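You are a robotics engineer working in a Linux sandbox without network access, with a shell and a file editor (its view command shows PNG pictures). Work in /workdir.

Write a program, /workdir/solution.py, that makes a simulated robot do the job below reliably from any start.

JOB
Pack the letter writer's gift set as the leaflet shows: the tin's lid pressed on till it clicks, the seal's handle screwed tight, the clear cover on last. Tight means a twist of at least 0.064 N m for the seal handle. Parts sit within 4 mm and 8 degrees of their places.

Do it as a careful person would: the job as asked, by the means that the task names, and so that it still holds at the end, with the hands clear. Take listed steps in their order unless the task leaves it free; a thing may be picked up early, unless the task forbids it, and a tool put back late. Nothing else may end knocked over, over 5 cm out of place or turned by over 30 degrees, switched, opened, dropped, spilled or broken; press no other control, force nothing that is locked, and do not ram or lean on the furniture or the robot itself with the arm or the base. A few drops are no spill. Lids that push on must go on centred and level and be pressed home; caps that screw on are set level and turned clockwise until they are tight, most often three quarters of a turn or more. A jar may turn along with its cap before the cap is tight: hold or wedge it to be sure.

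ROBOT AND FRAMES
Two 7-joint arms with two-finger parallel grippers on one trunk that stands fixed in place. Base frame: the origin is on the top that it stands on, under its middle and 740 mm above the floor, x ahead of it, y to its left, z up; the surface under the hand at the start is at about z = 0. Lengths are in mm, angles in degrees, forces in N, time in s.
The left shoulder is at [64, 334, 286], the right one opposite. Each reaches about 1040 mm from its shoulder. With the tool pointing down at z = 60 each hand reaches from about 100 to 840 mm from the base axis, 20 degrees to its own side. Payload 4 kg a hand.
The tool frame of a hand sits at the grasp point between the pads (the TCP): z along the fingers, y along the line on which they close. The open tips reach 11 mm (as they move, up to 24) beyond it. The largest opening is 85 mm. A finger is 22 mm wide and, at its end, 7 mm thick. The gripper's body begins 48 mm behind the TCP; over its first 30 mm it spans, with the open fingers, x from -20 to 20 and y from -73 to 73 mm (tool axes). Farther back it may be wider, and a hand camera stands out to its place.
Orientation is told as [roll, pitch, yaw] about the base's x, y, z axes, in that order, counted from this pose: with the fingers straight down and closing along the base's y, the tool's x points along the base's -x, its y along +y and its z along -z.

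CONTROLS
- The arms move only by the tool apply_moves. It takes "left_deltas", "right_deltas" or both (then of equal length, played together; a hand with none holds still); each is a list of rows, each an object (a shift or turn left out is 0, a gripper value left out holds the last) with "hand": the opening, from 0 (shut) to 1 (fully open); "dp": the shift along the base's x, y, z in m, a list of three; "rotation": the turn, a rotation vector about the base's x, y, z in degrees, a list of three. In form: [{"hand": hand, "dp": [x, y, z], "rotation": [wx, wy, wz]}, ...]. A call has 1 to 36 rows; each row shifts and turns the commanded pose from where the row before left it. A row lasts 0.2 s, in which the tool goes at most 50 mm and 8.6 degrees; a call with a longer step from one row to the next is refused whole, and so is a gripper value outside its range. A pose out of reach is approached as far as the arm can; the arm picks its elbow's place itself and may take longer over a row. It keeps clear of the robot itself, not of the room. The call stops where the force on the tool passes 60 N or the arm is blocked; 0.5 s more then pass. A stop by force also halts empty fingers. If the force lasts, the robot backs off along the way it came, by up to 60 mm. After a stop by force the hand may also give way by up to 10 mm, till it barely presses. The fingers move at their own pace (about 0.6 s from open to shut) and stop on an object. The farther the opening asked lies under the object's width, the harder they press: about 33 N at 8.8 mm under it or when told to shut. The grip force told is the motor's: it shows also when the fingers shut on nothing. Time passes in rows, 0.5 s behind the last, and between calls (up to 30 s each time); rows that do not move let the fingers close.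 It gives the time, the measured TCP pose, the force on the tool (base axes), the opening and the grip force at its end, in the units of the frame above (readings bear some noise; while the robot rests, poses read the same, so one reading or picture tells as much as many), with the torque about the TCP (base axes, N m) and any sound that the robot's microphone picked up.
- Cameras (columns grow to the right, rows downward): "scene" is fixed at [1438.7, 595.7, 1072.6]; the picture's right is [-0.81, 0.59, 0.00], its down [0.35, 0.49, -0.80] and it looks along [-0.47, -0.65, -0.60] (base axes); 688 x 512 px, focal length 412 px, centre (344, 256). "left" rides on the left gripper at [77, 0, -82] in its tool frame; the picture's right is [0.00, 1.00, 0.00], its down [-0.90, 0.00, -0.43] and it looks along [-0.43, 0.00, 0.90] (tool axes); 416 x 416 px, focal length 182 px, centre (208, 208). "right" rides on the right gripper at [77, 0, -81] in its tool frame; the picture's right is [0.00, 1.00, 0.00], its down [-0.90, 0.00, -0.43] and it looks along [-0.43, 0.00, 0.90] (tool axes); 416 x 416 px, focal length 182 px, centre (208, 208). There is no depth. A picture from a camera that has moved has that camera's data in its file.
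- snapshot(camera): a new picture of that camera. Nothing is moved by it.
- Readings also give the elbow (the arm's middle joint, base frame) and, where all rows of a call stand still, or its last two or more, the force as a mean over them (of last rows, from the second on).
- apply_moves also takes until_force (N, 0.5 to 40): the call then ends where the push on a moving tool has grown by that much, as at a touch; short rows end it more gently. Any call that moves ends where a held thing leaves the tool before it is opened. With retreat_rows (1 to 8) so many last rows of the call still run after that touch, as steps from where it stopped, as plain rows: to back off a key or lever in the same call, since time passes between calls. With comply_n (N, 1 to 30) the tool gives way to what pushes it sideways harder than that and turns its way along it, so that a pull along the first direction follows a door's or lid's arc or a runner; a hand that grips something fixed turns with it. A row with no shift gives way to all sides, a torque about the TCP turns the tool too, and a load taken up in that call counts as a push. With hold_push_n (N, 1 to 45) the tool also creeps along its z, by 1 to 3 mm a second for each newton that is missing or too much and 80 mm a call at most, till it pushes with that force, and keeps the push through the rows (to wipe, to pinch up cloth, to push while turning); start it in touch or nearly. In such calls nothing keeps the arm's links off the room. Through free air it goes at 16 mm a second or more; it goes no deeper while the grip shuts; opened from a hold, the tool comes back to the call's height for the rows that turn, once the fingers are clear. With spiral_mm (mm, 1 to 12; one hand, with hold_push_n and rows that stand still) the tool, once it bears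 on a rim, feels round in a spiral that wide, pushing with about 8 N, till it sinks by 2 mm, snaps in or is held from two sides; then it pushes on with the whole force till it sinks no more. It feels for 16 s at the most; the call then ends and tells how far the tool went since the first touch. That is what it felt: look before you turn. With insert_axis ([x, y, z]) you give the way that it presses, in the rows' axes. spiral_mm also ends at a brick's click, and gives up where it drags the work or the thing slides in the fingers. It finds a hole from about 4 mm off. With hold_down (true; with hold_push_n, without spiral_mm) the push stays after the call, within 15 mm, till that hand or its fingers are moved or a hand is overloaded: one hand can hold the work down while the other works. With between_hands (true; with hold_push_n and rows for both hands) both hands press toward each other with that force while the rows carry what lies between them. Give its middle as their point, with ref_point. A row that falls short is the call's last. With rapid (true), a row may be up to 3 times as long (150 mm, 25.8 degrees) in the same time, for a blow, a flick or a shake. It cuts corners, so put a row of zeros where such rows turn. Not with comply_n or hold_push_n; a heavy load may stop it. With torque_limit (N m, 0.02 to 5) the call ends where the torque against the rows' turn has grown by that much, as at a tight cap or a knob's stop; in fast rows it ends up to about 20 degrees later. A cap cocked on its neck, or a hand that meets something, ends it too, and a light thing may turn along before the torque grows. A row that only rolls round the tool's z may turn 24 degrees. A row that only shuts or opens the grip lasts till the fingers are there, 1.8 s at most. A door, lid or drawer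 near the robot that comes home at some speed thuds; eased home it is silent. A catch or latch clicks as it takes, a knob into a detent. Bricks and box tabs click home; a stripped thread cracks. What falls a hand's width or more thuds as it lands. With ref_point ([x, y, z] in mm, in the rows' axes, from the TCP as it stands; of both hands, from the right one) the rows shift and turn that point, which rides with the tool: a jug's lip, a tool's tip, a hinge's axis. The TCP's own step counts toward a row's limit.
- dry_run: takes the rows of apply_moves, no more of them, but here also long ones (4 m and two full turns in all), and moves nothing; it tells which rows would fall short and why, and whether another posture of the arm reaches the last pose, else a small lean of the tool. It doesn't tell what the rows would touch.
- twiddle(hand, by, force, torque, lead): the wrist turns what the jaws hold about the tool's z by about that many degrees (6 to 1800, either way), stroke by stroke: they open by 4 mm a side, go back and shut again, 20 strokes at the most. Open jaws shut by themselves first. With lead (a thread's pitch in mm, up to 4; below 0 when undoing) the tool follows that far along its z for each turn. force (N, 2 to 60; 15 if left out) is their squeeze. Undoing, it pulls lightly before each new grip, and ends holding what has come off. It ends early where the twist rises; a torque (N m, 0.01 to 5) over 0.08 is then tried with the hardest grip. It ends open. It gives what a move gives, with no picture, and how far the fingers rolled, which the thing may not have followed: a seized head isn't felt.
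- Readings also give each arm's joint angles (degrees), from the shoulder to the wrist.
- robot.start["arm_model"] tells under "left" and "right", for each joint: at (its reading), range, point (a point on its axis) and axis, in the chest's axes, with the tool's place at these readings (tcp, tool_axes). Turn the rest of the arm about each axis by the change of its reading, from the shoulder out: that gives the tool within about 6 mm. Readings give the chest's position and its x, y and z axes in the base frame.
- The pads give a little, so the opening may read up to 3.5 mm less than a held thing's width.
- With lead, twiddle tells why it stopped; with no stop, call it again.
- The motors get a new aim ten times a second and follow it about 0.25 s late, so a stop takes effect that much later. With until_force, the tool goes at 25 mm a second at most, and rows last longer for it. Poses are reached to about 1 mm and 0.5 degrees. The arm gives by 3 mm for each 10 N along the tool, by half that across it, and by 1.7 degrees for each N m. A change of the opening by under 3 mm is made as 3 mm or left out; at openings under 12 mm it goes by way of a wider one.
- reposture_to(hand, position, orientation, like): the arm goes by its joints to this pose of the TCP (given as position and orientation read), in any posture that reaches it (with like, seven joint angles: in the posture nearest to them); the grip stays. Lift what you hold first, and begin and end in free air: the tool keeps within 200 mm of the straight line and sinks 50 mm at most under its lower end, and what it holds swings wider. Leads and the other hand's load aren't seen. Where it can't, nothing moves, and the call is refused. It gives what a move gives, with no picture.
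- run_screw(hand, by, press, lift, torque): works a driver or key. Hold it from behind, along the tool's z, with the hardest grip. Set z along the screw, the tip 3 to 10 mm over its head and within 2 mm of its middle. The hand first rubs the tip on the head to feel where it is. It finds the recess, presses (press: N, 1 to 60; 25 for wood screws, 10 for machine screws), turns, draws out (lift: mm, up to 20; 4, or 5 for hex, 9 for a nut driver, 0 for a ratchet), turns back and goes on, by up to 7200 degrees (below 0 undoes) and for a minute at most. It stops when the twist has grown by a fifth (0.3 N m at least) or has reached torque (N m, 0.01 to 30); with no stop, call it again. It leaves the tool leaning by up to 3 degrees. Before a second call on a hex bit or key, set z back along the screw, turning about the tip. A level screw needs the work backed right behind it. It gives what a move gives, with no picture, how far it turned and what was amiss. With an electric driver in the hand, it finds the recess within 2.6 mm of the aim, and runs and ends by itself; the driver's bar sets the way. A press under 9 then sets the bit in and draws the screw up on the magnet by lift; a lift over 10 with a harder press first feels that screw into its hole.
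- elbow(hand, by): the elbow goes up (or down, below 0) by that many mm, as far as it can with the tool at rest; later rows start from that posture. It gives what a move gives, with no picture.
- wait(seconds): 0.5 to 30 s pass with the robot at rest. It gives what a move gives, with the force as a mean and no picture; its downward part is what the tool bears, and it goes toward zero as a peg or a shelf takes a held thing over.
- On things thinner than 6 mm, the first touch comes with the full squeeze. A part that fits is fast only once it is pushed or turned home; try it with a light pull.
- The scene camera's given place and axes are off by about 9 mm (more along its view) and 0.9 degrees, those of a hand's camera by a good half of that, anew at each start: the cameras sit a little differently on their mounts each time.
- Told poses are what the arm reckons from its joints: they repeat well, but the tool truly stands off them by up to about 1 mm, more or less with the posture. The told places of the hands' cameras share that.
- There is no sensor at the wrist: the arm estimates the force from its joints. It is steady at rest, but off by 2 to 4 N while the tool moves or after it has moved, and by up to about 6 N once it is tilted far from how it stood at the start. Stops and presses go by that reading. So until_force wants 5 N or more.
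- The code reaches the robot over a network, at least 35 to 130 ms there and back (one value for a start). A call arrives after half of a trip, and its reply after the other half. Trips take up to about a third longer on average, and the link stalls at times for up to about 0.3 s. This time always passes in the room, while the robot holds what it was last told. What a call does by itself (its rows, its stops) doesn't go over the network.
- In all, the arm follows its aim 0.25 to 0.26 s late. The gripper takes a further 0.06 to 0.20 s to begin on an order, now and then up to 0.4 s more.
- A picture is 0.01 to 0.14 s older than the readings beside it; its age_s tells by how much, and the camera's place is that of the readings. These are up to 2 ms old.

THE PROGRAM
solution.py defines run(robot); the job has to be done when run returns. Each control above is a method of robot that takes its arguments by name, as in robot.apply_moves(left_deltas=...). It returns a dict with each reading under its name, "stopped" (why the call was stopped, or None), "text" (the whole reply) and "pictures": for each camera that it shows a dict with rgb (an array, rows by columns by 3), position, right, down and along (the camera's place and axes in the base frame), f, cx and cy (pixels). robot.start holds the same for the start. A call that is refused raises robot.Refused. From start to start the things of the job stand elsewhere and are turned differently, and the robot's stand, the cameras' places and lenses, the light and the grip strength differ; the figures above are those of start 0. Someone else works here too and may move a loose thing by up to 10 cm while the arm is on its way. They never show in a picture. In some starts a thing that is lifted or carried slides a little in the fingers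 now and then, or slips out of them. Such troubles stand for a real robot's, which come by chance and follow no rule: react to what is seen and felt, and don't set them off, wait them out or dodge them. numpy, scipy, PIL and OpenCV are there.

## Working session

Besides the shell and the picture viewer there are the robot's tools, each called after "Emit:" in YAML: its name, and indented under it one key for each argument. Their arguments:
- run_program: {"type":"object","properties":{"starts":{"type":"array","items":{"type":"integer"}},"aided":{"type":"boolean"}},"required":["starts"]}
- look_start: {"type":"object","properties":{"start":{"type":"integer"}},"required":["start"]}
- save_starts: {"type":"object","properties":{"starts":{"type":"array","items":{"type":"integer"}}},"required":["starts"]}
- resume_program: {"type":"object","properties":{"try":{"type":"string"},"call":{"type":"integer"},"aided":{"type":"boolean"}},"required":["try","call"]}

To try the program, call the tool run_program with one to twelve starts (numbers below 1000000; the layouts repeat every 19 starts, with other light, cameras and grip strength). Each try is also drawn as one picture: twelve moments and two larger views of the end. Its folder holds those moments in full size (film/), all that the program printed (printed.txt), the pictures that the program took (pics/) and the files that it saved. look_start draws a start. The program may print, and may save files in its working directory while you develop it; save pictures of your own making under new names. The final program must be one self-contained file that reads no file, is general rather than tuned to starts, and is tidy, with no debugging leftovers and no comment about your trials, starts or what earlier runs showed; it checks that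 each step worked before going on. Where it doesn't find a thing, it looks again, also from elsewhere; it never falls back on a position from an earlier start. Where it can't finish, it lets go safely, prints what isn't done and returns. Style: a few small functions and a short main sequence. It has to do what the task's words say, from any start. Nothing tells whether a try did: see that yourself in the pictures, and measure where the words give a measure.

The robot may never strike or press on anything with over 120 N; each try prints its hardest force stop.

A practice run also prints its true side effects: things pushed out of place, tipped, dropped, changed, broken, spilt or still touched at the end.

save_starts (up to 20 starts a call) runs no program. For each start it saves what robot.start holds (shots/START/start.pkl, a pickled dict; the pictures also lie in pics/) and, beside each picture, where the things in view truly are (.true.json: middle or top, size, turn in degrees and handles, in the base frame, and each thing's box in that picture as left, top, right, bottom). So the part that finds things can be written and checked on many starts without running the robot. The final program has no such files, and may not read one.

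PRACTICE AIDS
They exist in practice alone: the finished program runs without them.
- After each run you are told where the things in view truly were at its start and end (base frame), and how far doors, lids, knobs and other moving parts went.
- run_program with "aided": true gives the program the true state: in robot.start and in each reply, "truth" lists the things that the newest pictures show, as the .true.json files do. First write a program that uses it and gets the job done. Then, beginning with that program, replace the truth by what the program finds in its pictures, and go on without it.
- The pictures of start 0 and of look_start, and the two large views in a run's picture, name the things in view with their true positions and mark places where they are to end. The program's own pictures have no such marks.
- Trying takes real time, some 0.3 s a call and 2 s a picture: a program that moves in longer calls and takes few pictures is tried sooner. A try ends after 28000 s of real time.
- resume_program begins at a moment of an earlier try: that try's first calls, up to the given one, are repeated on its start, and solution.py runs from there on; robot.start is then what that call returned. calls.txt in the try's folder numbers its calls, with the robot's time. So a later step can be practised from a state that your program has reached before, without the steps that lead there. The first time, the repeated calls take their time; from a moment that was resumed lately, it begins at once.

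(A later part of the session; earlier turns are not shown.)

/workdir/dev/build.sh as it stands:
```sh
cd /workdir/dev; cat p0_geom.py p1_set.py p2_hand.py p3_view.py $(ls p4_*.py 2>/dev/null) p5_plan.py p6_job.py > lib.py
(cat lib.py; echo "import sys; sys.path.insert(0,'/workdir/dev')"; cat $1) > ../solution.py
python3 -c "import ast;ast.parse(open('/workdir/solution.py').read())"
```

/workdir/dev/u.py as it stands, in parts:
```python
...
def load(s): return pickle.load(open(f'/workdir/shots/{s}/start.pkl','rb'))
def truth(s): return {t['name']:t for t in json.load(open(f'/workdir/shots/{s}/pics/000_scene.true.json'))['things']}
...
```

```bash
cd /workdir/dev; cat p4_parts.py p5_plan.py
```

```text
# ---------------------------------------------------------------- the parts in pictures

LIKE_ENOUGH = 0.55

# How stiffly a fit holds the shifts along and the turns about the base's axes.
RESTING = np.array([0.02, 0.02, 50, 50, 50, 0.02])
FALLEN = np.array([0.05, 0.05, 0.1, 0.06, 0.06, 0.02])
GRIPPED = np.array([50, 50, 0.05, 50, 50, 0.3])


class Sight:
    """What one view can tell about one part, without what the given solids hide or what is sunk in a pocket."""

    def __init__(self, view, part, hiding=(), sunk=0.0):
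        self.view, self.part = view, part
        self.solids = [np.maximum(solid, [-np.inf, -np.inf, sunk]) for solid in part.shape.solids]
        self.free = view.free & ~view.mask(hiding, 2)
        self.own, self.key = view.coloured(*part.colours), view.coloured(part.colours[0])
        self.evidence = np.where(self.own, 1.0, np.where(view.coloured("table"), 0.0, 0.45)).astype(np.float32)

    def silhouette(self, pose):
        shape = self.part.shape
        mask = self.view.mask(apply(pose, solid) for solid in self.solids)
        if shape.hole:
            facing = shape.size[2] * (apply(inv(pose), self.view.eye)[2] > 0)
            mask &= ~self.view.mask([apply(pose, ring(shape.hole, facing))])
        return mask

    def shown(self, pose):
        """The share of the part that would be in view."""
        return within(self.free, self.view.project(apply(pose, np.vstack(self.solids)))).mean()

    def likeness(self, pose, spill=1.5):
        """Near 1 if the part's colours fill its silhouette and end at its outline."""
        mask = self.silhouette(pose)
        inside, around = grown(mask, -1) & self.free, grown(mask, 4) & ~grown(mask, 1) & self.free
        if inside.sum() < 12 or not around.any():
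            return 0.0
        lack = max(0.12 - self.key[inside].mean(), 0.0)
        return self.evidence[inside].mean() - spill * self.own[around].mean() - 5 * lack

    def edges(self, pose, reach):
        """Pairs points of the part's outline with the steps that the picture shows near them."""
        points, normals = map(np.vstack, zip(*[outline(self.view, solid, pose) for solid in self.solids]))
        pixels = self.view.project(apply(pose, points))
        if reach > 2:
            found, strength = find_steps(cv2.blur(self.evidence, (3, 3)), pixels, -normals, reach, lambda own: 50 * own)
        else:
            found, strength = find_steps(self.view.rgb, pixels, -normals, reach, contrast)
        good = (strength > 5) & within(self.free, pixels) & ~within(self.silhouette(pose), pixels + 2 * normals)
        return points[good], found[good], normals[good]

    def blobs(self):
        """The middle of each patch of the part's colours, with its area."""
        for mask in (self.own, self.key)[:len(self.part.colours)]:
            patches = grown(grown(mask & self.free, 1), -1).astype(np.uint8)
            _, _, sizes, middles = cv2.connectedComponentsWithStats(patches)
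            yield from ((middle, area) for middle, area in zip(middles[1:], sizes[1:, cv2.CC_STAT_AREA]) if area > 25)


def outline(view, solid, pose, count=64):
    """Points of a convex solid that lie on its outline, with their outward normals in the picture."""
    pixels = view.project(apply(pose, solid))
    order = cv2.convexHull(pixels.astype(np.float32), returnPoints=False)[:, 0]
    order = np.r_[order, order[0]]
    sides = np.diff(pixels[order], axis=0)
    ends = np.r_[0, np.cumsum(np.linalg.norm(sides, axis=1))]
    along = np.arange(0.5, ends[-1], max(ends[-1] / count, 1.5))
    points = np.column_stack([np.interp(along, ends, column) for column in solid[order].T])
    return points, unit(sides[np.searchsorted(ends, along) - 1][:, ::-1] * [1, -1])


def fit_part(sights, pose, stiffness, reaches=(6, 3, 2, 1.5)):
    """The pose near the given one whose outline best matches the pictures."""
    pivot = frame(*sights[0].part.middle(pose))

    def changed(change):
        return nudged(pivot, change) @ inv(pivot) @ pose

    def misses(change):
        moved = changed(change)
        return np.concatenate([((sight.view.project(apply(moved, points)) - found) * normals).sum(1) + change[6]
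                               for sight, (points, found, normals) in zip(sights, matches)])

    change = np.zeros(7)    # shift, turn, and by how many pixels the part looks swollen
    for reach in reaches:
        matches = [sight.edges(changed(change), reach) for sight in sights]
        change, _ = solve(misses, change * [1, 1, 1, 1, 1, 1, 0], reach / 2.5, np.r_[stiffness, 1.0])
    return changed(change)


def resting_poses(part, view, pixel, level):
    """Poses, upright and lying, that put the part on a level where a pixel shows it."""
    shape = part.shape
    attitudes = [frame(yaw=yaw) for yaw in range(0, 360 // shape.turns if shape.turns else 1, 10)]
    if shape.waist:
        attitudes += [frame(yaw=yaw, pitch=84 if shape is HANDLE else 90) for yaw in range(0, 360, 15)]
    for attitude in attitudes:
        attitude[2, 3] = level - np.vstack(part.solids(attitude))[:, 2].min()
        bulk = apply(attitude, np.vstack(shape.solids).mean(0))
        yield shifted(attitude, *(view.ground(pixel, bulk[2]) - bulk))


def is_upright(pose):
    return tilt(pose) < 30


def judge(sights, pose, stiffness):
    """Fits a pose to the sights that show it; gives (likeness, pose), favouring the upright."""
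    sights = [sight for sight in sights if sight.shown(pose) > 0.6]
    if not sights:
        return 0.0, pose
    pose = fit_part(sights, pose, stiffness)
    unusual = not is_upright(pose) and sights[0].part.shape is not HANDLE
    return np.mean([sight.likeness(pose) for sight in sights]) - 0.08 * unusual, pose


def candidates(bench, sights, on_tray):
    """Poses that explain patches of the part's colours, as (likeness, pose)."""
    part, stiffness = sights[0].part, FALLEN if on_tray and len(sights) > 1 else RESTING
    finds = [] if part.pose is None else [judge(sights, part.pose, stiffness)]
    for sight in sights:
        for pixel, area in sight.blobs():
            spot = sight.view.ground(pixel, 20.0)
            local = apply(inv(bench.tray), spot)[:2]
            if np.any(local != np.clip(local, *WORK_AREA)) or (on_tray and bench.beside_tray(spot) > 25):
                continue
            poses = [pose for level in ((POCKET_FLOOR, TRAY_TOP, 28) if on_tray else (0,))
                     for pose in resting_poses(part, sight.view, pixel, level)]
            if not 0.12 < area / max(sight.silhouette(poses[0]).sum(), 1) < 4:
                continue
            if len(sights) > 1 and any(gap(poses[0], pose) < 8 and likeness > 0.8 for likeness, pose in finds):
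                continue
            for upright in (True, False):
                ranked = sorted((pose for pose in poses if is_upright(pose) == upright), key=sight.likeness)
                finds += [judge(sights, pose, stiffness) for pose in ranked[-2:] if sight.likeness(pose) > 0.2]
    return finds


def hiding(bench, part, on_tray=False):
    """The solids whose pixels say nothing about a part."""
    others = [other for other in bench.known() if other is not part and not (on_tray and other in bench.beneath(part))]
    return [*bench.fixtures(), bench.post_solid(), *[bench.tray_solid()] * (not on_tray),
            *[solid for other in others for solid in other.solids()]]


def find_parts(bench, parts, views, on_tray=False):
    """Gives each of the parts the best pose that no better match takes; the cover first, as it hides others."""
    for group in ([part for part in parts if part.shape is COVER], [part for part in parts if part.shape is not COVER]):
        finds = [(likeness, part, pose) for part in group for likeness, pose in
                 candidates(bench, [Sight(view, part, hiding(bench, part, on_tray)) for view in views], on_tray)]
        for part in group:
            part.lose()
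        for likeness, part, pose in sorted(finds, key=lambda find: -find[0]):
            taken = any(other.pose is not None and np.linalg.norm(other.middle() - part.middle(pose)) < 20
                        for other in group)
            if likeness > LIKE_ENOUGH and part.pose is None and not taken:
                part.pose = pose


# ---------------------------------------------------------------- free room and ways through it

MARGIN_COSTS = {14.0: 0.0, 8.0: 0.4, 4.0: 1.6, 1.5: 5.0}
HEADROOM, TALLEST = 12.0, 280.0


class Terrain:
    """The height of all that stands on the table, as one map for each margin kept round things."""
    CORNER, CELLS = np.array([-400, -1000]), (1600, 2000)

    def __init__(self, bench, leave_out=()):
        solids = bench.fixtures() + [solid + [0, 0, 1.5] for part in bench.known() if part not in leave_out
                                     for solid in part.solids()]
        self.unknown = max([part.shape.size[2] + 2.0 for part in bench.missing()], default=0.0)
        if bench.leaflet is None:
            self.unknown = TALLEST
        else:
            beyond = apply(bench.tray, block(900, 300, TALLEST) + [0, WORK_AREA[1][1] + 195, 0])
            solids += [bench.tray_solid(), bench.post_solid(), beyond]
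        self.maps = {margin: np.zeros(self.CELLS, np.float32) for margin in MARGIN_COSTS}
        for solid in sorted(solids, key=lambda solid: solid[:, 2].max()):
            hull = cv2.convexHull(np.round((solid[:, :2] - self.CORNER)[:, ::-1] * 8).astype(np.int32))
            for margin, heights in self.maps.items():
                cv2.fillConvexPoly(heights, hull, solid[:, 2].max(), shift=3)
                cv2.polylines(heights, [hull], True, solid[:, 2].max(), round(2 * margin), shift=3)

    def lack(self, points, margin=14.0, floor=0.0):
        """How far the points have to rise to be on top of everything."""
        rows, columns = np.clip(np.round(points[:, :2] - self.CORNER), 0, np.subtract(self.CELLS, 1)).astype(int).T
        return np.max(np.maximum(self.maps[margin][rows, columns], floor) - points[:, 2])

    def cramp(self, hand, pose, opening):
        """How tight it is for the hand at a pose; infinite where it would touch."""
        points = hand.hull(pose, opening)
        return next((cost for margin, cost in MARGIN_COSTS.items() if self.lack(points, margin) < 0), np.inf)

    def safe_height(self, hand, pose, load):
        """How high the tool has to travel here; an empty hand keeps above where any small part might be."""
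        points = hand.hull(pose, load.width if load else hand.jaws)
        if load:
            length, width, height = load.part.shape.size
            sides = [np.linspace(-size / 2, size / 2, int(size / 20) + 2) for size in (length, width)]
            points = np.vstack([points, apply(pose @ load.hold, lattice(*sides, (0, 0.7 * height)))])
        return pose[2, 3] + HEADROOM + self.lack(points, floor=max(self.unknown, 0.0 if load else 50.0))

    def hover(self, hand, pose, load=None):
        return shifted(pose, z=max(self.safe_height(hand, pose, load) - pose[2, 3], 0.0))

    def routes(self, hand, start, goal, load=None):
        """Ways straight up, across and straight down to the goal, the shortest and lowest first."""
        found = []
        for bulge in (0, 70, -70, 150, -150, 250):
            poses = hand.swing(start, goal, bulge, CAREFUL if load else BRISK)
            heights = maximum_filter1d([self.safe_height(hand, pose, load) for pose in poses], 3)
            heights = np.minimum(np.maximum.accumulate(heights), np.maximum.accumulate(heights[::-1])[::-1])
            poses = [shifted(pose, z=max(height - pose[2, 3], 0.0)) for pose, height in zip(poses, heights)]
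            if all(map(hand.reaches, poses[1:])):
                way = [*poses[:1] * 2 * bool(poses[0][2, 3] > start[2, 3] + 1), *poses[1:],
                       *[poses[-1], goal] * bool(poses[-1][2, 3] > goal[2, 3] + 0.01)]
                length = sum(np.linalg.norm((b - a)[:3, 3]) for a, b in itertools.pairwise([start, *way]))
                found.append((length + 4 * bool(load) * heights.mean(), way))
        return [way for _, way in sorted(found, key=lambda option: option[0])]


def make_way(bench, hand=None):
    """Sends all hands but the given one back to their own sides."""
    for other in bench.hands:
        if other is not hand and np.linalg.norm((other.pose - other.home)[:3, 3]) > 10:
            follow(other, Terrain(bench).routes(other, other.aim, other.home))


def follow(hand, routes):
    way = next(filter(hand.can_follow, routes), None)
    if way is None:
        raise Trouble(f"the {hand.side} hand has no way there")
    hand.move(*way)


def travel(bench, hand, goal):
    make_way(bench, hand)
    follow(hand, Terrain(bench).routes(hand, hand.aim, goal))


def carry(bench, hand, target):
    """Brings the held part over a pose, clear of all that is there."""
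    terrain = Terrain(bench, [hand.load.part])
    goal = terrain.hover(hand, target @ inv(hand.load.hold), hand.load)
    follow(hand, terrain.routes(hand, hand.aim, goal, hand.load))


def look_at(bench, spot, height, hands=None, yaw=None):
    """A picture of a spot from above, with the tool at about the given height and yaw."""
    terrain, options = Terrain(bench), []
    for hand, rise, turn, slant in itertools.product(hands or bench.hands, (0, 40, 90), range(-180, 180, 20), (0, 60)):
        pose = frame(*spot[:2], height + rise, (yaw or 0.0) + turn) @ frame(CAMERA_AHEAD - slant) @ DOWN
        cost = hand.strain(pose) + rise / 40 + slant / 30 + gap(hand.pose, pose) / 500
        if np.isfinite(cost) and terrain.safe_height(hand, pose, None) < pose[2, 3] + 6:
            options.append((cost + (yaw is not None) * abs(turn) / 40, hand, pose))
    for _, hand, pose in sorted(options, key=lambda option: option[0])[:10]:
        make_way(bench, hand)
        way = next(filter(hand.can_follow, terrain.routes(hand, hand.aim, pose)[:2]), None)
        if way:
            hand.move(*way)
            return hand.look()
    raise Trouble("no hand can look there")


# ---------------------------------------------------------------- choosing a grip

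@dataclass
class Plan:
    hand: Hand
    grasp: np.ndarray       # the tool's pose
    width: float
    target: np.ndarray      # the part's pose at the end
    direct: bool            # whether that is its place in the tray


def grasps(part):
    """Tool poses that take the part between the pads, as (cost, pose, width)."""
    shape, pose = part.shape, part.pose
    if is_upright(pose):
        yaws = range(0, 360, 90 if len(shape.widths) > 1 else 30)
        sides = [(heading(pose[:, 0]) + yaw, shape.widths[yaw // 90 % len(shape.widths)]) for yaw in yaws]
        middle, leans = apply(pose, [0, 0, shape.pinch + 5]), (0, -15, 15, -30, 30)
        tips = middle[2] - 5
    else:
        sides = [(heading(pose[:, 2]) + yaw, shape.widths[0]) for yaw in (0, 180)]
        middle, leans = apply(pose, [0, 0, shape.waist]), (-50, -42, -34, -26, 40, 50, 60)
        tips = middle[2] - min(shape.widths[0] / 2 - 1.5, 11)
    for (yaw, width), lean, shallower in itertools.product(sides, leans, (0, 3.5)):
        depth = (middle[2] - tips - shallower - 11 * np.sin(np.radians(abs(lean)))) / np.cos(np.radians(lean))
        cost = 2 * shallower + width / min(shape.widths) + is_upright(pose) * abs(lean) / 5
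        yield cost, frame(*middle, yaw, lean) @ DOWN @ frame(z=depth - tip_reach(width)), width


def over_tray(pose, width):
    """The tool pose, raised if need be so that the fingertips stay off the tray's top."""
    return shifted(pose, z=max(TRAY_TOP + 1.3 - apply(pose, finger_points(width))[:, 2].min(), 0.0))


def ranked_plans(bench, part, hands, targets, direct):
    """All ways to take the part to one of the targets, the best first."""
    around, there = Terrain(bench, [part]), Terrain(bench, [part, *bench.beneath(part) * direct])
    steepest = 5 if direct and part.shape is HANDLE else 35 if direct else 66
    found = []
    for hand, (cost, grasp, width) in itertools.product(hands, grasps(part)):
        cost += hand.strain(grasp) + around.cramp(hand, grasp, width + 10) + gap(hand.pose, grasp) / 1000
        for target in targets if np.isfinite(cost) else ():
            end = target @ inv(part.pose) @ grasp
            end = over_tray(end, width) if direct else end
            yaw, lean, roll = tool_angles(end)
            if abs(roll) < 25 and abs(lean) < steepest and np.isfinite(hand.strain(end)):
                extra = hand.strain(end) + there.cramp(hand, end, width + 6) + gap(grasp, end) / 500 + abs(roll) / 3
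                extra += max(abs(lean), abs(tool_angles(grasp)[1])) / 10 + abs(wrap(yaw - tool_angles(grasp)[0])) / 300
                found.append((cost + extra, Plan(hand, grasp, width, target, direct)))
    return [plan for cost, plan in sorted(found, key=lambda option: option[0]) if np.isfinite(cost)]


def is_feasible(bench, part, plan):
    """Whether the arm can go through the whole of a plan."""
    hand, hold, terrain = plan.hand, inv(plan.grasp) @ part.pose, Terrain(bench, [part])
    make_way(bench, hand)
    there = terrain.routes(hand, hand.aim, plan.grasp)
    onward = terrain.routes(hand, plan.grasp, plan.target @ inv(hold), Load(part, plan.width, hold, hold))
    return bool(there and onward) and hand.can_follow(there[0] + onward[0])


def free_spots(bench, part):
    """Roomy spots on the table between the part and the tray."""
    terrain, radius = Terrain(bench, [part]), max(part.shape.size[:2]) / 2 + 22
    disc = np.vstack([ring(share * radius, 1.0) for share in (0.2, 0.6, 1.0)])
    spots = [spot for spot in apply(bench.tray, lattice(np.arange(-60, 181, 30), np.arange(-270, 391, 30), [0]))
             if terrain.lack(spot + disc) < 0]
    spots.sort(key=lambda spot: np.linalg.norm(spot - part.middle()) + np.linalg.norm(spot - bench.tray[:3, 3]))
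    return spots[:18:3]


def plan_move(bench, part, hands=None):
    """Straight into its place if that can be done, else first upright onto a free spot."""
    hands, turns = hands or bench.hands, part.shape.turns or 12
    if is_upright(part.pose):
        targets = [bench.place(part) @ frame(yaw=360 * i / turns) for i in range(turns)]
        for plan in ranked_plans(bench, part, hands, targets, True)[:8]:
            if is_feasible(bench, part, plan):
                return plan
    targets = [frame(*spot, yaw) for spot in free_spots(bench, part) for yaw in range(0, 360, 45)]
    for plan in ranked_plans(bench, part, hands, targets, False)[:40:4]:
        if is_feasible(bench, part, plan):
            return plan
    raise Trouble("no hand can take it where it lies")
```

```bash
cd /workdir/dev; cat p6_job.py; cat data.py rec.py u.py
```

```text
# ---------------------------------------------------------------- looking round

RIMS_FITTING = 0.3

# Spots in the tray's frame, with the tool's height: to calibrate from, to see it all, and to search closely.
CALIBRATION = (40, -80, 170), (60, 90, 200), (0, 0, 110), (30, -70, 170)
OVERVIEW = (100, -300, 220), (130, -30, 220), (110, 220, 220), (80, 400, 220), (-110, 330, 220)
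COMBING = [(x, y, 160) for x in (200, 30, -170) for y in range(-400, 500, 210)[::1 if x != 30 else -1]]


def looks(bench, spots, hands=None, yaws=itertools.repeat(None)):
    """Pictures of those of the spots (x, y and the tool's height) that a hand can look at."""
    for spot, yaw in zip(spots, yaws):
        with suppress(Trouble):
            yield look_at(bench, spot, spot[2], hands, yaw)


def refit_tray(bench, view, reaches=(4, 2.5, 1.5)):
    """Follows the tray if it has shifted a little; tells whether the picture shows it there."""
    solids = [apply(part.pose, solid) for part in bench.known() for solid in part.shape.solids]
    tray, _, share = fit_tray([view], bench.tray, reaches, hiding=[*solids, bench.post_solid()])
    if share > RIMS_FITTING:
        bench.move_tray(tray)
    return share > RIMS_FITTING


def find_tray(bench, views):
    """Finds the tray wherever it is, in the given pictures or else from higher up; returns the picture."""
    before = bench.tray
    for view in itertools.chain(views, looks(bench, [(x, y, 330) for x in (430, 600) for y in (-100, 150, -330)])):
        bench.move_tray(search_tray(view))
        if refit_tray(bench, view, (6, 4, 2.5, 1.5)):
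            return view
        bench.move_tray(before)
    raise Trouble("the tray is nowhere to be seen")


def calibrate(bench, hand):
    """Finds how the hand's camera sits, from views of the tray with the wrist turned different ways."""
    outward = heading(bench.tray[:3, 3] - hand.shoulder) + 180.0
    yaws = outward + np.sign(hand.last_joint) * np.array([100, 35, -30, -95])
    spots = apply(bench.tray, np.multiply(CALIBRATION, [1, -np.sign(hand.shoulder[1]), 1]))
    for spread in (0, 50):
        views = list(looks(bench, spots + [0, 0, spread], [hand], yaws))
        if len(views) > 1:
            if not refit_tray(bench, views[-1], (10, 6, 4, 2.5, 1.5)):
                find_tray(bench, views[-1:])
            tray, mount, share = fit_tray(views, bench.tray, (8, 5, 3, 2, 1.5), hand.mount)
            if share > 1.5 * RIMS_FITTING:
                bench.tray, hand.mount, hand.table_colour = tray, mount, table_colour(views, tray)
                return views
    raise Trouble(f"the {hand.side} camera could not be calibrated")


def get_bearings(bench, pictures):
    """Finds the tray and the leaflet, calibrates both cameras and looks for all parts."""
    view = find_tray(bench, [View(pictures[hand.side], hand) for hand in reversed(bench.hands)])
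    view.hand.table_colour = table_colour([view], bench.tray)
    bench.leaflet = find_leaflet([view], bench.tray)
    views = [view for hand in bench.hands for view in calibrate(bench, hand)]
    bench.leaflet = find_leaflet(views, bench.tray)
    search(bench, bench.parts)


def search(bench, parts):
    """Looks for parts round where they last were, then over the whole table, then more closely."""
    last = [part.last_seen for part in parts if part.last_seen is not None]
    nearby = [[*spot[:2] + side * bench.tray[:2, 1], 140] for spot in last for side in (-45, 45)]
    views = []
    for spots in (nearby, apply(bench.tray, OVERVIEW), apply(bench.tray, COMBING)):
        views += looks(bench, spots)
        if views:
            find_parts(bench, bench.missing(), views)
            if any(bench.beside_tray(spot) < 50 and spot[2] > TRAY_TOP for spot in last):
                refit_tray(bench, views[0])
                find_parts(bench, [part for part in parts if part.pose is None], views, on_tray=True)
        if all(part.pose is not None for part in parts):
            return


def is_on_tray(bench, part):
    return bench.beside_tray(part.middle()) < 25 and np.vstack(part.solids())[:, 2].min() > 5


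def look_closely(bench, part, plan):
    """Measures the part and its neighbours from straight above."""
    expected = part.middle()
    view = look_at(bench, expected, 150 if part.shape is COVER else 75 + expected[2], [plan.hand], tool_angles(plan.grasp)[0])
    if is_on_tray(bench, part):
        part.pose = fit_part([Sight(view, part, hiding(bench, part, True))], part.pose, RESTING)
        return
    near = [other for other in bench.known() if not other.packed and np.linalg.norm(other.middle() - expected) < 110
            and Sight(view, other, hiding(bench, other)).shown(other.pose) > 0.7]
    find_parts(bench, near + bench.missing(), [view])
    if part.pose is None or np.linalg.norm(part.middle() - expected) > 20:
        raise Trouble("it is not where it was")


# ---------------------------------------------------------------- handling a part

ATTEMPTS = 7
NUDGES = [(0, 0), (0.9, 0), (-0.9, 0), (0, 0.9), (0, -0.9), (1.8, 0), (-1.8, 0), (0, 1.8), (0, -1.8)]


def sighted(bench, hand, part):
    """The part's pose in a new picture from where the hand is."""
    sight = Sight(hand.look(), part, hiding(bench, part, is_on_tray(bench, part)))
    pose = fit_part([sight], part.pose, RESTING)
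    if sight.shown(pose) < 0.4:
        return part.pose
    if sight.likeness(pose) < 0.4:
        part.lose()
        raise Trouble("it is no longer there")
    return pose


def pick(bench, part, plan):
    """Takes the part, making sure that it is still there and that the fingers have it."""
    hand, measured = plan.hand, part.pose
    hand.jaws = plan.width + 10
    tips = apply(plan.grasp, finger_points(plan.width))[:, 2].min()
    travel(bench, hand, shifted(plan.grasp, z=np.vstack(part.solids())[:, 2].max() + 8 - tips))
    part.pose = sighted(bench, hand, part)
    if np.linalg.norm(part.middle() - part.middle(measured)) > 3.5:
        raise Trouble("it has moved")
    if hand.feel(plan.grasp) > 3:
        raise Trouble("something is in the fingers' way")
    hand.grip(plan.width - 9)
    if not -5 < hand.opening - plan.width < 3:
        raise Trouble("the fingers missed it")
    pictured = inv(hand.pose) @ sighted(bench, hand, part)
    hold = inv(plan.grasp) @ measured
    hold[::2, 3] = (inv(hand.pose) @ measured)[::2, 3]
    if part.shape is COVER or abs(pictured[0, 3] - hold[0, 3]) > 2.5:
        hold = pictured if part.shape is COVER else shifted(hold, pictured[0, 3] - hold[0, 3])
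    hand.load = Load(part, plan.width, hold, pictured)


def follow_slide(hand, view):
    """Takes account of how far the held part has slid in the fingers, and the cover turned."""
    load = hand.load
    before = hand.pose @ load.pictured
    now = fit_part([Sight(view, load.part)], before, GRIPPED)
    twist = wrap(heading(now[:, 0]) - heading(before[:, 0])) * (load.part.shape is COVER)
    slide = np.clip(before[2, 3] - now[2, 3], 0.0, 10.0)
    return shifted(hand.pose @ load.hold, z=-slide) @ frame(yaw=twist)


def insert(bench, hand, target):
    """Lowers the held part into its place; where it meets a rim, lifts it, looks again and tries a little aside."""
    load, target = hand.load, inv(bench.tray) @ target
    carry(bench, hand, bench.tray @ target)
    above = hand.aim
    for nudge in NUDGES:
        view = hand.look()
        if not refit_tray(bench, view):
            raise Trouble("the tray is not where it was")
        hold = inv(hand.pose) @ follow_slide(hand, view)
        end = bench.tray @ target @ inv(hold) @ frame(*nudge)
        if hand.feel(shifted(end, z=above[2, 3] - 5 - end[2, 3])) < 2:
            hand.feel(over_tray(shifted(end, z=-3), load.width))
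        if hand.pose[2, 3] - end[2, 3] < load.part.shape.slack:
            load.hold = hold
            return
        hand.move(shifted(hand.aim, z=above[2, 3] - hand.aim[2, 3]))
    raise Trouble("it does not go in")


def set_down(bench, hand, target):
    """Stands the held part at a pose and lets go."""
    carry(bench, hand, target)
    hand.feel(shifted(target, z=-3) @ inv(hand.load.hold))
    part = hand.load.part
    let_go(bench, hand)
    part.pose = target


def let_go(bench, hand):
    """Opens the fingers a little and lifts them clear."""
    hand.load = None
    if hand.jaws < hand.opening + 3:
        hand.grip(hand.opening + 6)
    hand.move(Terrain(bench).hover(hand, shifted(hand.aim, z=15)))


def screw_tight(hand):
    """Turns the held handle until the twist rises, twice running, well past what counts as tight."""
    hand.load, tight = None, []
    while len(tight) < 5 and tight[-2:] != [True, True]:
        reply = hand.call("twiddle", hand=hand.side, by=1440, force=20, torque=0.1, lead=1.0)
        hand.aim, hand.jaws = hand.pose, hand.opening
        tight.append("rose to the torque" in reply["text"])
    if tight[-2:] != [True, True]:
        raise Trouble("it does not get tight")


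def press_home(bench, hand, lid):
    """Presses on the lid's middle with the shut fingertips, harder and harder, until it clicks."""
    hand.grip(0)
    top = frame(*bench.place(lid)[:2, 3], lid.place[2] + lid.shape.size[2] + tip_reach(0), tool_angles(hand.aim)[0]) @ DOWN
    hand.move(shifted(top, z=10))
    hand.feel(shifted(top, z=-6))
    for force in (15, 25, 35, 45):
        if not hand.clicked:
            hand.play([hand.aim] * 10, hold_push_n=force)
    hand.play([shifted(hand.aim, z=40)])
    hand.aim = hand.pose
    if not hand.clicked:
        raise Trouble("it does not click")


def sits_in_place(bench, hand, part):
    """Whether a picture from where the hand is shows the part in its place."""
    view = hand.look()
    before = bench.tray
    refit_tray(bench, view)
    part.pose = bench.tray @ inv(before) @ part.pose
    sight = Sight(view, part, [bench.post_solid()] * (part.shape is ROLL), max(TRAY_TOP - part.place[2], 0.0))
    return sight.likeness(part.pose, spill=0.0) > LIKE_ENOUGH


def put_in(bench, part, plan):
    """Seats the held part, fastens it if it is the handle or the lid, and checks it."""
    hand, origin, seat = plan.hand, part.pose, inv(bench.tray) @ plan.target
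    hand.clicked = False
    try:
        insert(bench, hand, plan.target)
    except Trouble:
        if hand.load:
            set_down(bench, hand, origin)
            find_tray(bench, looks(bench, apply(bench.tray, [(0, 0, 220)])))
        raise
    part.pose = bench.tray @ seat
    if part.shape is HANDLE:
        screw_tight(hand)
        part.pose = shifted(part.pose, z=-3)
    let_go(bench, hand)
    if part.shape is LID:
        press_home(bench, hand, part)
    part.packed = sits_in_place(bench, hand, part)
    if not part.packed:
        part.lose()
        raise Trouble("it does not sit in its place")


def free_hands(bench):
    """Sets down whatever a hand still holds, and lifts the fingers from among the things."""
    for hand in bench.hands:
        if hand.load:
            with suppress(Trouble):
                hand.feel(shifted(hand.aim, z=-hand.load.part.pose[2, 3] - 3))
        if hand.load or Terrain(bench).safe_height(hand, hand.aim, None) > hand.aim[2, 3] + 10:
            let_go(bench, hand)


def pack(bench, part):
    """Finds the part and brings it to its place, by way of a free spot if it must be stood up or passed on."""
    for _ in range(ATTEMPTS):
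        if part.packed or not all(other.packed for other in bench.beneath(part)):
            return
        try:
            free_hands(bench)
            if part.pose is None:
                search(bench, [part])
            if part.pose is None:
                return print(f"{part.name}: not found")
            plan = plan_move(bench, part)
            look_closely(bench, part, plan)
            plan = plan_move(bench, part, [plan.hand])
            pick(bench, part, plan)
            if plan.direct:
                put_in(bench, part, plan)
            else:
                set_down(bench, plan.hand, plan.target)
        except Trouble as trouble:
            print(f"{part.name}: {trouble}")


def run(robot):
    bench = Bench([Hand(robot, side) for side in ("left", "right")])
    *contents, cover = bench.parts
    try:
        get_bearings(bench, robot.start["pictures"])
        for part in contents * 2:
            pack(bench, part)
        if all(part.packed for part in contents):
            pack(bench, cover)
        free_hands(bench)
        make_way(bench)
    except Trouble as trouble:
        print(trouble)
    undone = [part.name for part in bench.parts if not part.packed]
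    print("Not packed: " + ", ".join(undone) if undone else "The gift set is packed.")
import glob,pickle,types
from lib import *
from PIL import Image
import u
class H: pass
def mkhand(side,rep,mount):
    h=H(); r,p,y=rep[side+'_orientation']; h.pose=frame(*rep[side+'_position'],y,p,r)@DOWN; h.opening=rep[side+'_opening']; h.mount=np.array(mount,float); h.side=side; h.shoulder=np.array([60,330 if side=="left" else -330,286.]); return h
def cals(run):
    out={}
    for l in open(f'{run}/log.txt'):
        if l.startswith('CAL'):
            w=l.replace('[',' ').replace(']',' ').split(); n=[float(x) for x in w[2:]]
            out[w[1]]=(np.array(n[:6]),frame(n[6],n[7],0,n[8]))
    return out
def load_run(run,pick=lambda m:True):
    run=glob.glob(f'/workdir/runs/{run}*')[0]
    f=sorted((x for x in glob.glob(run+'/pics/*.png') if '/000_' not in x),key=lambda x:int(x.split('/')[-1].split('_')[0])); meta=pickle.load(open(run+'/meta.pkl','rb')); c=cals(run); V=[]
    for k,(x,m) in enumerate(zip(f,meta)):
        if not pick(m): continue
        v=View(dict(m['pic'],rgb=np.array(Image.open(x).convert('RGB'))),mkhand(m['side'],m['rep'],c[m['side']][0])); v.meta=m; v.file=x; v.k=k; v.tray=c[m['side']][1]; V.append(v)
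    for side in c:
        W=[View(dict(m['pic'],rgb=np.array(Image.open(x).convert('RGB'))),mkhand(side,m['rep'],c[side][0])) for x,m in zip(f,meta) if m['tag']=='cal' and m['side']==side]
        col=table_colour(W,c[side][1])
        for v in V:
            if v.hand.side==side: v.hand.table_colour=col
    return V
def start_views(s):
    st=u.load(s); return [View(st['pictures'][k],mkhand(k,st,np.zeros(6))) for k in ('left','right')]
def tpose(t,part):
    c=np.array(t['centre']); h=t['size'][2]; yaw=t['yaw']+(90 if part.shape in (STICK,COVER) else 0)
    if t['tilt']<20: return frame(c[0],c[1],t['foot_top_z'][0],yaw)
    return frame(*c,yaw,-t['tilt'])@frame(z=-h/2)
def tile(ims,out,cols,scale=1,labels=None):
    ims=[cv2.resize(np.clip(i,0,255).astype(np.uint8),None,fx=scale,fy=scale,interpolation=cv2.INTER_CUBIC if scale>1 else cv2.INTER_AREA) for i in ims]
    h=max(i.shape[0] for i in ims); w=max(i.shape[1] for i in ims); S=np.zeros((-(-len(ims)//cols)*h,cols*w,3),np.uint8)
    for k,i in enumerate(ims):
        if i.ndim==2: i=np.dstack([i]*3)
        i=np.ascontiguousarray(i)
        if labels: cv2.putText(i,str(labels[k]),(2,12),0,0.42,(255,255,0),1)
        S[k//cols*h:k//cols*h+i.shape[0],k%cols*w:k%cols*w+i.shape[1]]=i
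    Image.fromarray(S).save('/workdir/pics/'+out)
def mkbench(V):
    b=Bench([mkhand(s,u.load(0),np.zeros(6)) for s in ('left','right')]); b.tray=V[-1].tray; b.leaflet=find_leaflet([v for v in V if v.meta['tag']=='cal'],b.tray); return b
def err(part,t):
    T=tpose(t,part); d=part.middle()-np.array(t['centre']); sh=part.shape
    if t['tilt']>20 or tilt(part.pose)>20: a=np.degrees(np.arccos(np.clip(T[:3,2]@part.pose[:3,2],-1,1)))
    elif sh.turns: a=wrap((heading(part.pose[:,0])-heading(T[:,0]))*sh.turns)/sh.turns
    else: a=0
    return np.r_[d,a]
import pickle, time, numpy as np
def log(*a):
    with open('log.txt','a') as f: print(*a,file=f)
class Rec:
    """Development wrapper: logs calls and keeps the truth beside each picture."""
    def __init__(s,r): s.r=r; s.start=r.start; s.Refused=r.Refused; s.truth={}; s.meta=[]; s.tag=''; s.n=0; s.last=r.start; s.upd(r.start); s.t0=time.time()
    def upd(s,rep):
        for t in rep.get('truth') or []: s.truth[t['name'].replace('small ','')]=t
    def __getattr__(s,name):
        f=getattr(s.r,name)
        def g(**kw):
            t=time.time()
            try: rep=f(**kw)
            except s.Refused as e: log('REFUSED',name,e); raise
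            s.upd(rep)
            if name!='dry_run': s.n+=1
            if name=='snapshot':
                c=kw['camera']; s.meta.append(dict(tag=s.tag,side=c,n=s.n,truth=dict(s.truth),rep={k:v for k,v in s.last.items() if k not in('pictures','truth','text')},pic={k:v for k,v in rep['pictures'][c].items() if k!='rgb'}))
                pickle.dump(s.meta,open('meta.pkl','wb')); log(f'#{s.n} snap {len(s.meta)-1} {c} {s.tag}')
            elif name=='dry_run': log('   dry',list(kw)[0][:5],rep['text'][:260].replace('\n',' | '),f'{time.time()-t:.1f}')
            else:
                s.last=rep
                side=kw.get('hand') or ('left' if 'left_deltas' in kw else 'right'); rows=kw.get(side+'_deltas',[])
                extra=[l for l in rep['text'].split('\n') if not l.startswith(('left','right','chest','clock'))]
                log(f"#{s.n} [{rep['clock']:.0f}|{time.time()-s.t0:.0f}] {name[:5]} {side} n={len(rows)} { {k:v for k,v in kw.items() if 'deltas' not in k and k!='hand'} or ''} p={rep[side+'_position']} o={rep[side+'_orientation']} F={rep[side+'_wrist_force']} op={rep[side+'_opening']} g={rep[side+'_gripper_force']} q={[round(q) for q in rep[side+'_joint angles']]} {' | '.join(extra)}")
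            return rep
        return g
import pickle, json, numpy as np, cv2
from PIL import Image
def load(s): return pickle.load(open(f'/workdir/shots/{s}/start.pkl','rb'))
def truth(s): return {t['name']:t for t in json.load(open(f'/workdir/shots/{s}/pics/000_scene.true.json'))['things']}
def ray(p,u,v):
    return np.array(p['along'])+np.array(p['right'])*(u-p['cx'])/p['f']+np.array(p['down'])*(v-p['cy'])/p['f']
def hit(p,u,v,z=0):
    r=ray(p,u,v); o=np.array(p['position']); return o+r*(z-o[2])/r[2]
def proj(p,X):
    d=np.asarray(X,float)-np.array(p['position']); w=d@np.array(p['along'])
    return np.stack([p['cx']+p['f']*(d@np.array(p['right']))/w,p['cy']+p['f']*(d@np.array(p['down']))/w],-1)
def ortho(p,x0,x1,y0,y1,z=0,res=1):
    X,Y=np.meshgrid(np.arange(x0,x1,res),np.arange(y0,y1,res),indexing='ij')
    uv=proj(p,np.stack([X,Y,np.full(X.shape,z)],-1)).astype(np.float32)-0.5
    return cv2.remap(p['rgb'],uv[...,0],uv[...,1],cv2.INTER_CUBIC)
def pic(path):
    p=json.load(open(path[:-4]+'.json')); p={k:(np.array(v) if isinstance(v,list) else v) for k,v in p.items()}
    p['rgb']=np.array(Image.open(path).convert('RGB')); return p
def save(a,name): Image.fromarray(np.ascontiguousarray(a).astype(np.uint8)).save(name)
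```

```bash
cd /workdir/dev; sh build.sh /dev/null; ls /workdir /workdir/runs; python3 - <<'E'
import u,pickle,numpy as np
st=u.load(0); print(st.keys()); print(st['text'][:1500]); print(st['arm_model']['left'])
for k,t in u.truth(0).items(): print(k,t)
print(pickle.load(open('trays.pkl','rb'))[0])
E
cat t3.py; sed -n 1,40p /workdir/runs/008*/log.txt | cut -c1-330
```

```text
/workdir:
dev
pics
runs
shots
solution.py
start0

/workdir/runs:
002_start0
003_start0
004_start0
005_start0
006_start0
007_start0
008_start0
009_start15
009_start4
009_start9
dict_keys(['stopped', 'text', 'clock', 'left_position', 'left_orientation', 'left_wrist_force', 'left_moment', 'left_opening', 'left_gripper_force', 'left_joint angles', 'left_elbow', 'right_position', 'right_orientation', 'right_wrist_force', 'right_moment', 'right_opening', 'right_gripper_force', 'right_joint angles', 'right_elbow', 'chest position', 'chest axes', 'pictures', 'arm_model'])
clock: 0.0
left_position: [462.9, 369.1, 259.8]
left_orientation: [0.0, 0.0, 0.1]
left_wrist_force: [0.0, 0.0, 0.0]
left_moment: [0.0, 0.0, 0.0]
left_opening: 85.2
left_gripper_force: 0.1
left_joint angles: [41.8, 25.9, 69.2, 98.4, -25.3, 73.4, -147.1]
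left_elbow: [206.9, 211.0, 662.1]
right_position: [445.9, -114.4, 290.8]
right_orientation: [0.1, 0.0, -0.1]
right_wrist_force: [0.0, 0.0, 0.0]
right_moment: [0.0, 0.0, 0.0]
right_opening: 85.2
right_gripper_force: 0.0
right_joint angles: [6.5, 22.6, -33.2, 85.2, 12.5, 75.8, 139.2]
right_elbow: [218.0, -319.0, 676.0]
chest position: [0.0, -0.1, 285.7]
chest axes: [[1.0, 0.0, 0.0], [0.0, 1.0, 0.0], [0.0, 0.0, 1.0]]
{'at': [41.79, 25.91, 69.2, 98.41, -25.26, 73.45, -147.08], 'range': [[-175.0, 175.0], [-126.0, 126.0], [-175.0, 175.0], [2.0, 145.0], [-175.0, 175.0], [-117.0, 117.0], [-175.0, 175.0]], 'point': [[60.0, 330.0, -128.3], [63.6, 334.0, 0.0], [136.4, 277.5, 189.3], [207.4, 211.0, 375.9], [377.5, 314.4, 313.9], [462.8, 369.5, 283.7], [462.9, 369.3, 116.2]], 'axis': [[0.0, 0.0, -1.0], [0.6664, 0.7456, 0.0], [0.3259, -0.2912, 0.8995], [-0.3904, 0.825, 0.4086], [0.8041, 0.5216, -0.2851], [-0.5444, 0.8389, -0.0005], [0.0001, -0.0005, -1.0]], 'slides': [False, False, False, False, False, False, False], 'tcp': [462.9, 369.2, -25.8], 'tool_axes': [[-1.0, -0.001, -0.0001], [-0.001, 1.0, -0.0005], [0.0001, -0.0005, -1.0]]}
small blue ink bottle {'name': 'small blue ink bottle', 'centre': [633.0, 68.0, 23.0], 'size': [30.0, 30.0, 46.0], 'yaw': -15.0, 'tilt': 0, 'foot_top_z': [0.0, 46.0], 'box': [438, 344, 451, 359]}
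small green ink bottle {'name': 'small green ink bottle', 'centre': [354.0, 390.0, 23.0], 'size': [30.0, 30.0, 46.0], 'yaw': 98.0, 'tilt': 0, 'foot_top_z': [0.0, 46.0], 'box': [576, 369, 592, 386]}
small black ink bottle {'name': 'small black ink bottle', 'centre': [422.0, 408.0, 23.0], 'size': [30.0, 30.0, 46.0], 'yaw': -40.0, 'tilt': 0, 'foot_top_z': [0.0, 46.0], 'box': [569, 384, 586, 400]}
small orange ink bottle {'name': 'small orange ink bottle', 'centre': [554.0, 182.0, 23.0], 'size': [30.0, 30.0, 46.0], 'yaw': -139.0, 'tilt': 0, 'foot_top_z': [0.0, 46.0], 'box': [482, 355, 494, 371]}
red wax stick {'name': 'red wax stick', 'centre': [332.0, 170.0, 8.0], 'size': [15.0, 70.0, 15.0], 'yaw': -54.0, 'tilt': 0, 'foot_top_z': [0.0, 15.0], 'box': [523, 325, 529, 342]}
gold wax stick {'name': 'gold wax stick', 'centre': [302.0, 320.0, 8.0], 'size': [15.0, 70.0, 15.0], 'yaw': 145.0, 'tilt': 0, 'foot_top_z': [0.0, 15.0], 'box': [563, 348, 579, 367]}
purple wax stick {'name': 'purple wax stick', 'centre': [621.0, 262.0, 8.0], 'size': [15.0, 70.0, 15.0], 'yaw': 76.0, 'tilt': 0, 'foot_top_z': [0.0, 15.0], 'box': [483, 387, 506, 400]}
white wax stick {'name': 'white wax stick', 'centre': [411.0, 315.0, 8.0], 'size': [15.0, 70.0, 15.0], 'yaw': 179.0, 'tilt': 0, 'foot_top_z': [0.0, 15.0], 'box': [539, 363, 562, 382]}
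teal tape roll {'name': 'teal tape roll', 'centre': [637.0, -156.0, 8.0], 'size': [42.0, 42.0, 15.0], 'yaw': 34.0, 'tilt': 0, 'foot_top_z': [0.0, 15.0], 'box': [392, 309, 404, 320]}
pink tape roll {'name': 'pink tape roll', 'centre': [648.0, -18.0, 8.0], 'size': [42.0, 42.0, 15.0], 'yaw': 13.0, 'tilt': 0, 'foot_top_z': [0.0, 15.0], 'box': [416, 333, 429, 346]}
yellow tape roll {'name': 'yellow tape roll', 'centre': [640.0, -367.0, 8.0], 'size': [42.0, 42.0, 15.0], 'yaw': -36.0, 'tilt': 0, 'foot_top_z': [0.0, 15.0], 'box': [356, 279, 367, 289]}
nib tin {'name': 'nib tin', 'centre': [408.0, 197.0, 11.0], 'size': [38.0, 38.0, 22.0], 'yaw': 114.0, 'tilt': 0, 'foot_top_z': [0.0, 22.0], 'box': [513, 341, 526, 354]}
seal die {'name': 'seal die', 'centre': [552.0, 236.0, 12.0], 'size': [24.0, 24.0, 24.0], 'yaw': 58.0, 'tilt': 0, 'foot_top_z': [0.0, 24.0], 'box': [497, 372, 508, 381]}
clear cover {'name': 'clear cover', 'centre': [485.0, -276.0, 46.0], 'size': [238.0, 158.0, 91.0], 'yaw': 77.0, 'tilt': 0, 'foot_top_z': [0.0, 91.0], 'box': [375, 250, 441, 307]}
tin lid {'name': 'tin lid', 'centre': [533.0, 375.0, 5.0], 'size': [40.0, 40.0, 10.0], 'yaw': -115.0, 'tilt': 0, 'foot_top_z': [0.0, 10.0], 'box': [538, 399, 553, 413]}
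seal handle {'name': 'seal handle', 'centre': [548.0, -12.0, 12.0], 'size': [24.0, 24.0, 41.0], 'yaw': -15.0, 'tilt': 84, 'foot_top_z': [-2.0, 26.0], 'box': [438, 323, 450, 332]}
[ 4.22833466e+02  3.55678313e+00  2.36426822e+01 -2.08801017e-01]
from data import *
import time,sys,lib
for run in sys.argv[1:]:
    V=load_run(run,lambda m:m['tag'] in('cal','survey')); b=mkbench(V); t=time.time()
    S=[v for v in V if v.meta['tag']=='survey']
    find_parts(b,b.parts,S); print(run,'time',round(time.time()-t,1))
    for p in b.parts:
        if p.pose is None: print('  ',p.name,'MISSING'); continue
        L=[round(s.likeness(p.pose),2) for s in [Sight(v,p,hiding(b,p)) for v in S] if s.shown(p.pose)>.7]
        print('  ',p.name[:12],err(p,V[-1].meta['truth'][p.name]).round(1),*L)
#1 [4|6] apply right n=12  p=[399.4, -400.2, 320.8] o=[-0.2, 0.0, -90.1] F=[0.1, 2.0, 0.4] op=85.2 g=0.1 q=[-20, 6, -9, 98, 1, 76, 101] 
   dry left_ every row is in reach 0.2
#2 [8|11] apply left n=18  p=[415.7, 47.1, 169.9] o=[-0.2, 0.2, -142.1] F=[0.6, -0.2, 1.2] op=85.2 g=0.1 q=[56, 29, 26, 97, -14, 57, -63] 
#3 snap 0 left cal
   dry left_ every row is in reach 0.2
#4 [11|14] apply left n=9  p=[429.8, -59.1, 199.9] o=[0.0, -0.2, 153.0] F=[-1.0, 0.4, 0.7] op=85.2 g=0.0 q=[51, 36, 8, 76, -5, 68, -16] 
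#5 snap 1 left cal
   dry left_ every row is in reach 0.2
#6 [12|17] apply left n=4  p=[385.6, 51.9, 110.4] o=[0.0, 0.0, 128.0] F=[-0.2, 0.2, 0.6] op=85.2 g=0.1 q=[42, 30, 2, 106, -1, 43, 13] 
#7 snap 2 left cal
   dry left_ every row is in reach 0.1
#8 [15|20] apply left n=9  p=[480.4, 128.1, 170.1] o=[0.2, 0.1, 62.9] F=[-0.8, 0.3, -0.2] op=85.2 g=0.1 q=[15, 30, -16, 94, 10, 57, 83] 
#9 snap 3 left cal
CAL left [-1.17  2.08 -6.77  0.41  0.03 -0.11] [420.84   0.87] 0.05 1437
#10 [21|26] apply left n=26  p=[399.7, 400.8, 320.4] o=[0.1, -0.1, -89.5] F=[-0.3, 0.9, 0.1] op=85.2 g=0.1 q=[11, 5, 25, 99, -2, 76, -75] 
   dry right every row is in reach 0.4
#11 [23|30] apply right n=7  p=[493.1, -130.9, 171.0] o=[0.2, 0.2, -57.3] F=[-1.5, 1.8, 0.9] op=85.2 g=0.0 q=[10, 32, -22, 92, 13, 58, 87] 
#12 snap 4 right cal
   dry right every row is in reach 0.1
#13 [25|33] apply right n=6  p=[467.2, 33.0, 199.2] o=[-0.2, -0.5, -102.7] F=[1.2, 0.8, 1.3] op=85.2 g=0.1 q=[36, 38, -11, 73, 7, 70, 31] 
#14 snap 5 right cal
   dry right every row is in reach 0.2
#15 [28|36] apply right n=6  p=[370.3, -30.5, 109.3] o=[-0.1, -0.2, -147.3] F=[0.1, 0.9, 1.8] op=85.2 g=0.1 q=[44, 31, 0, 106, 0, 44, -11] 
#16 snap 6 right cal
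   dry right every row is in reach 0.2
#17 [30|39] apply right n=9  p=[400.7, -36.7, 169.6] o=[-0.2, -0.1, 147.3] F=[-0.1, -0.2, -0.9] op=85.2 g=0.1 q=[54, 28, 19, 99, -11, 56, -63] 
#18 snap 7 right cal
CAL right [-2.62 -5.28  0.74 -0.37 -0.16 -0.22] [ 4.2089e+02 -2.1000e-01] -0.05 1538
   dry right every row is in reach 0.3
#19 [32|42] apply right n=6  p=[468.5, -271.2, 219.8] o=[-0.1, 0.0, 150.2] F=[-0.8, 1.5, -2.2] op=85.2 g=0.0 q=[25, 20, 23, 101, -9, 61, -29] 
#20 snap 8 right survey
   dry right every row is in reach 0.3
#21 [36|46] apply right n=12  p=[520.4, -81.4, 219.7] o=[0.2, 0.1, -120.0] F=[-0.9, -0.2, -0.4] op=85.2 g=0.0 q=[29, 33, 1, 78, 0, 69, 32] 
#22 snap 9 right survey
#23 [38|49] apply right n=8  p=[399.6, -400.9, 320.6] o=[0.5, 0.4, -90.1] F=[-1.5, 1.7, -1.0] op=85.2 g=0.0 q=[-8, 5, 4, 98, -1, 76, 103] 
   dry left_ every row is in reach 0.2
#24 [42|53] apply left n=16  p=[479.7, 249.4, 219.3] o=[-0.2, -0.4, 150.0] F=[-1.4, -0.4, 0.1] op=85.2 g=0.1 q=[14, 21, 4, 97, -1, 62, 20] 
#25 snap 10 left survey
   dry left_ every row is in reach 0.3
#26 [44|58] apply left n=8  p=[449.3, 369.6, 220.1] o=[0.6, -0.1, -149.6] F=[-1.2, 0.5, -0.8] op=85.2 g=0.0 q=[8, 17, 19, 104, -7, 60, -17] 
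```

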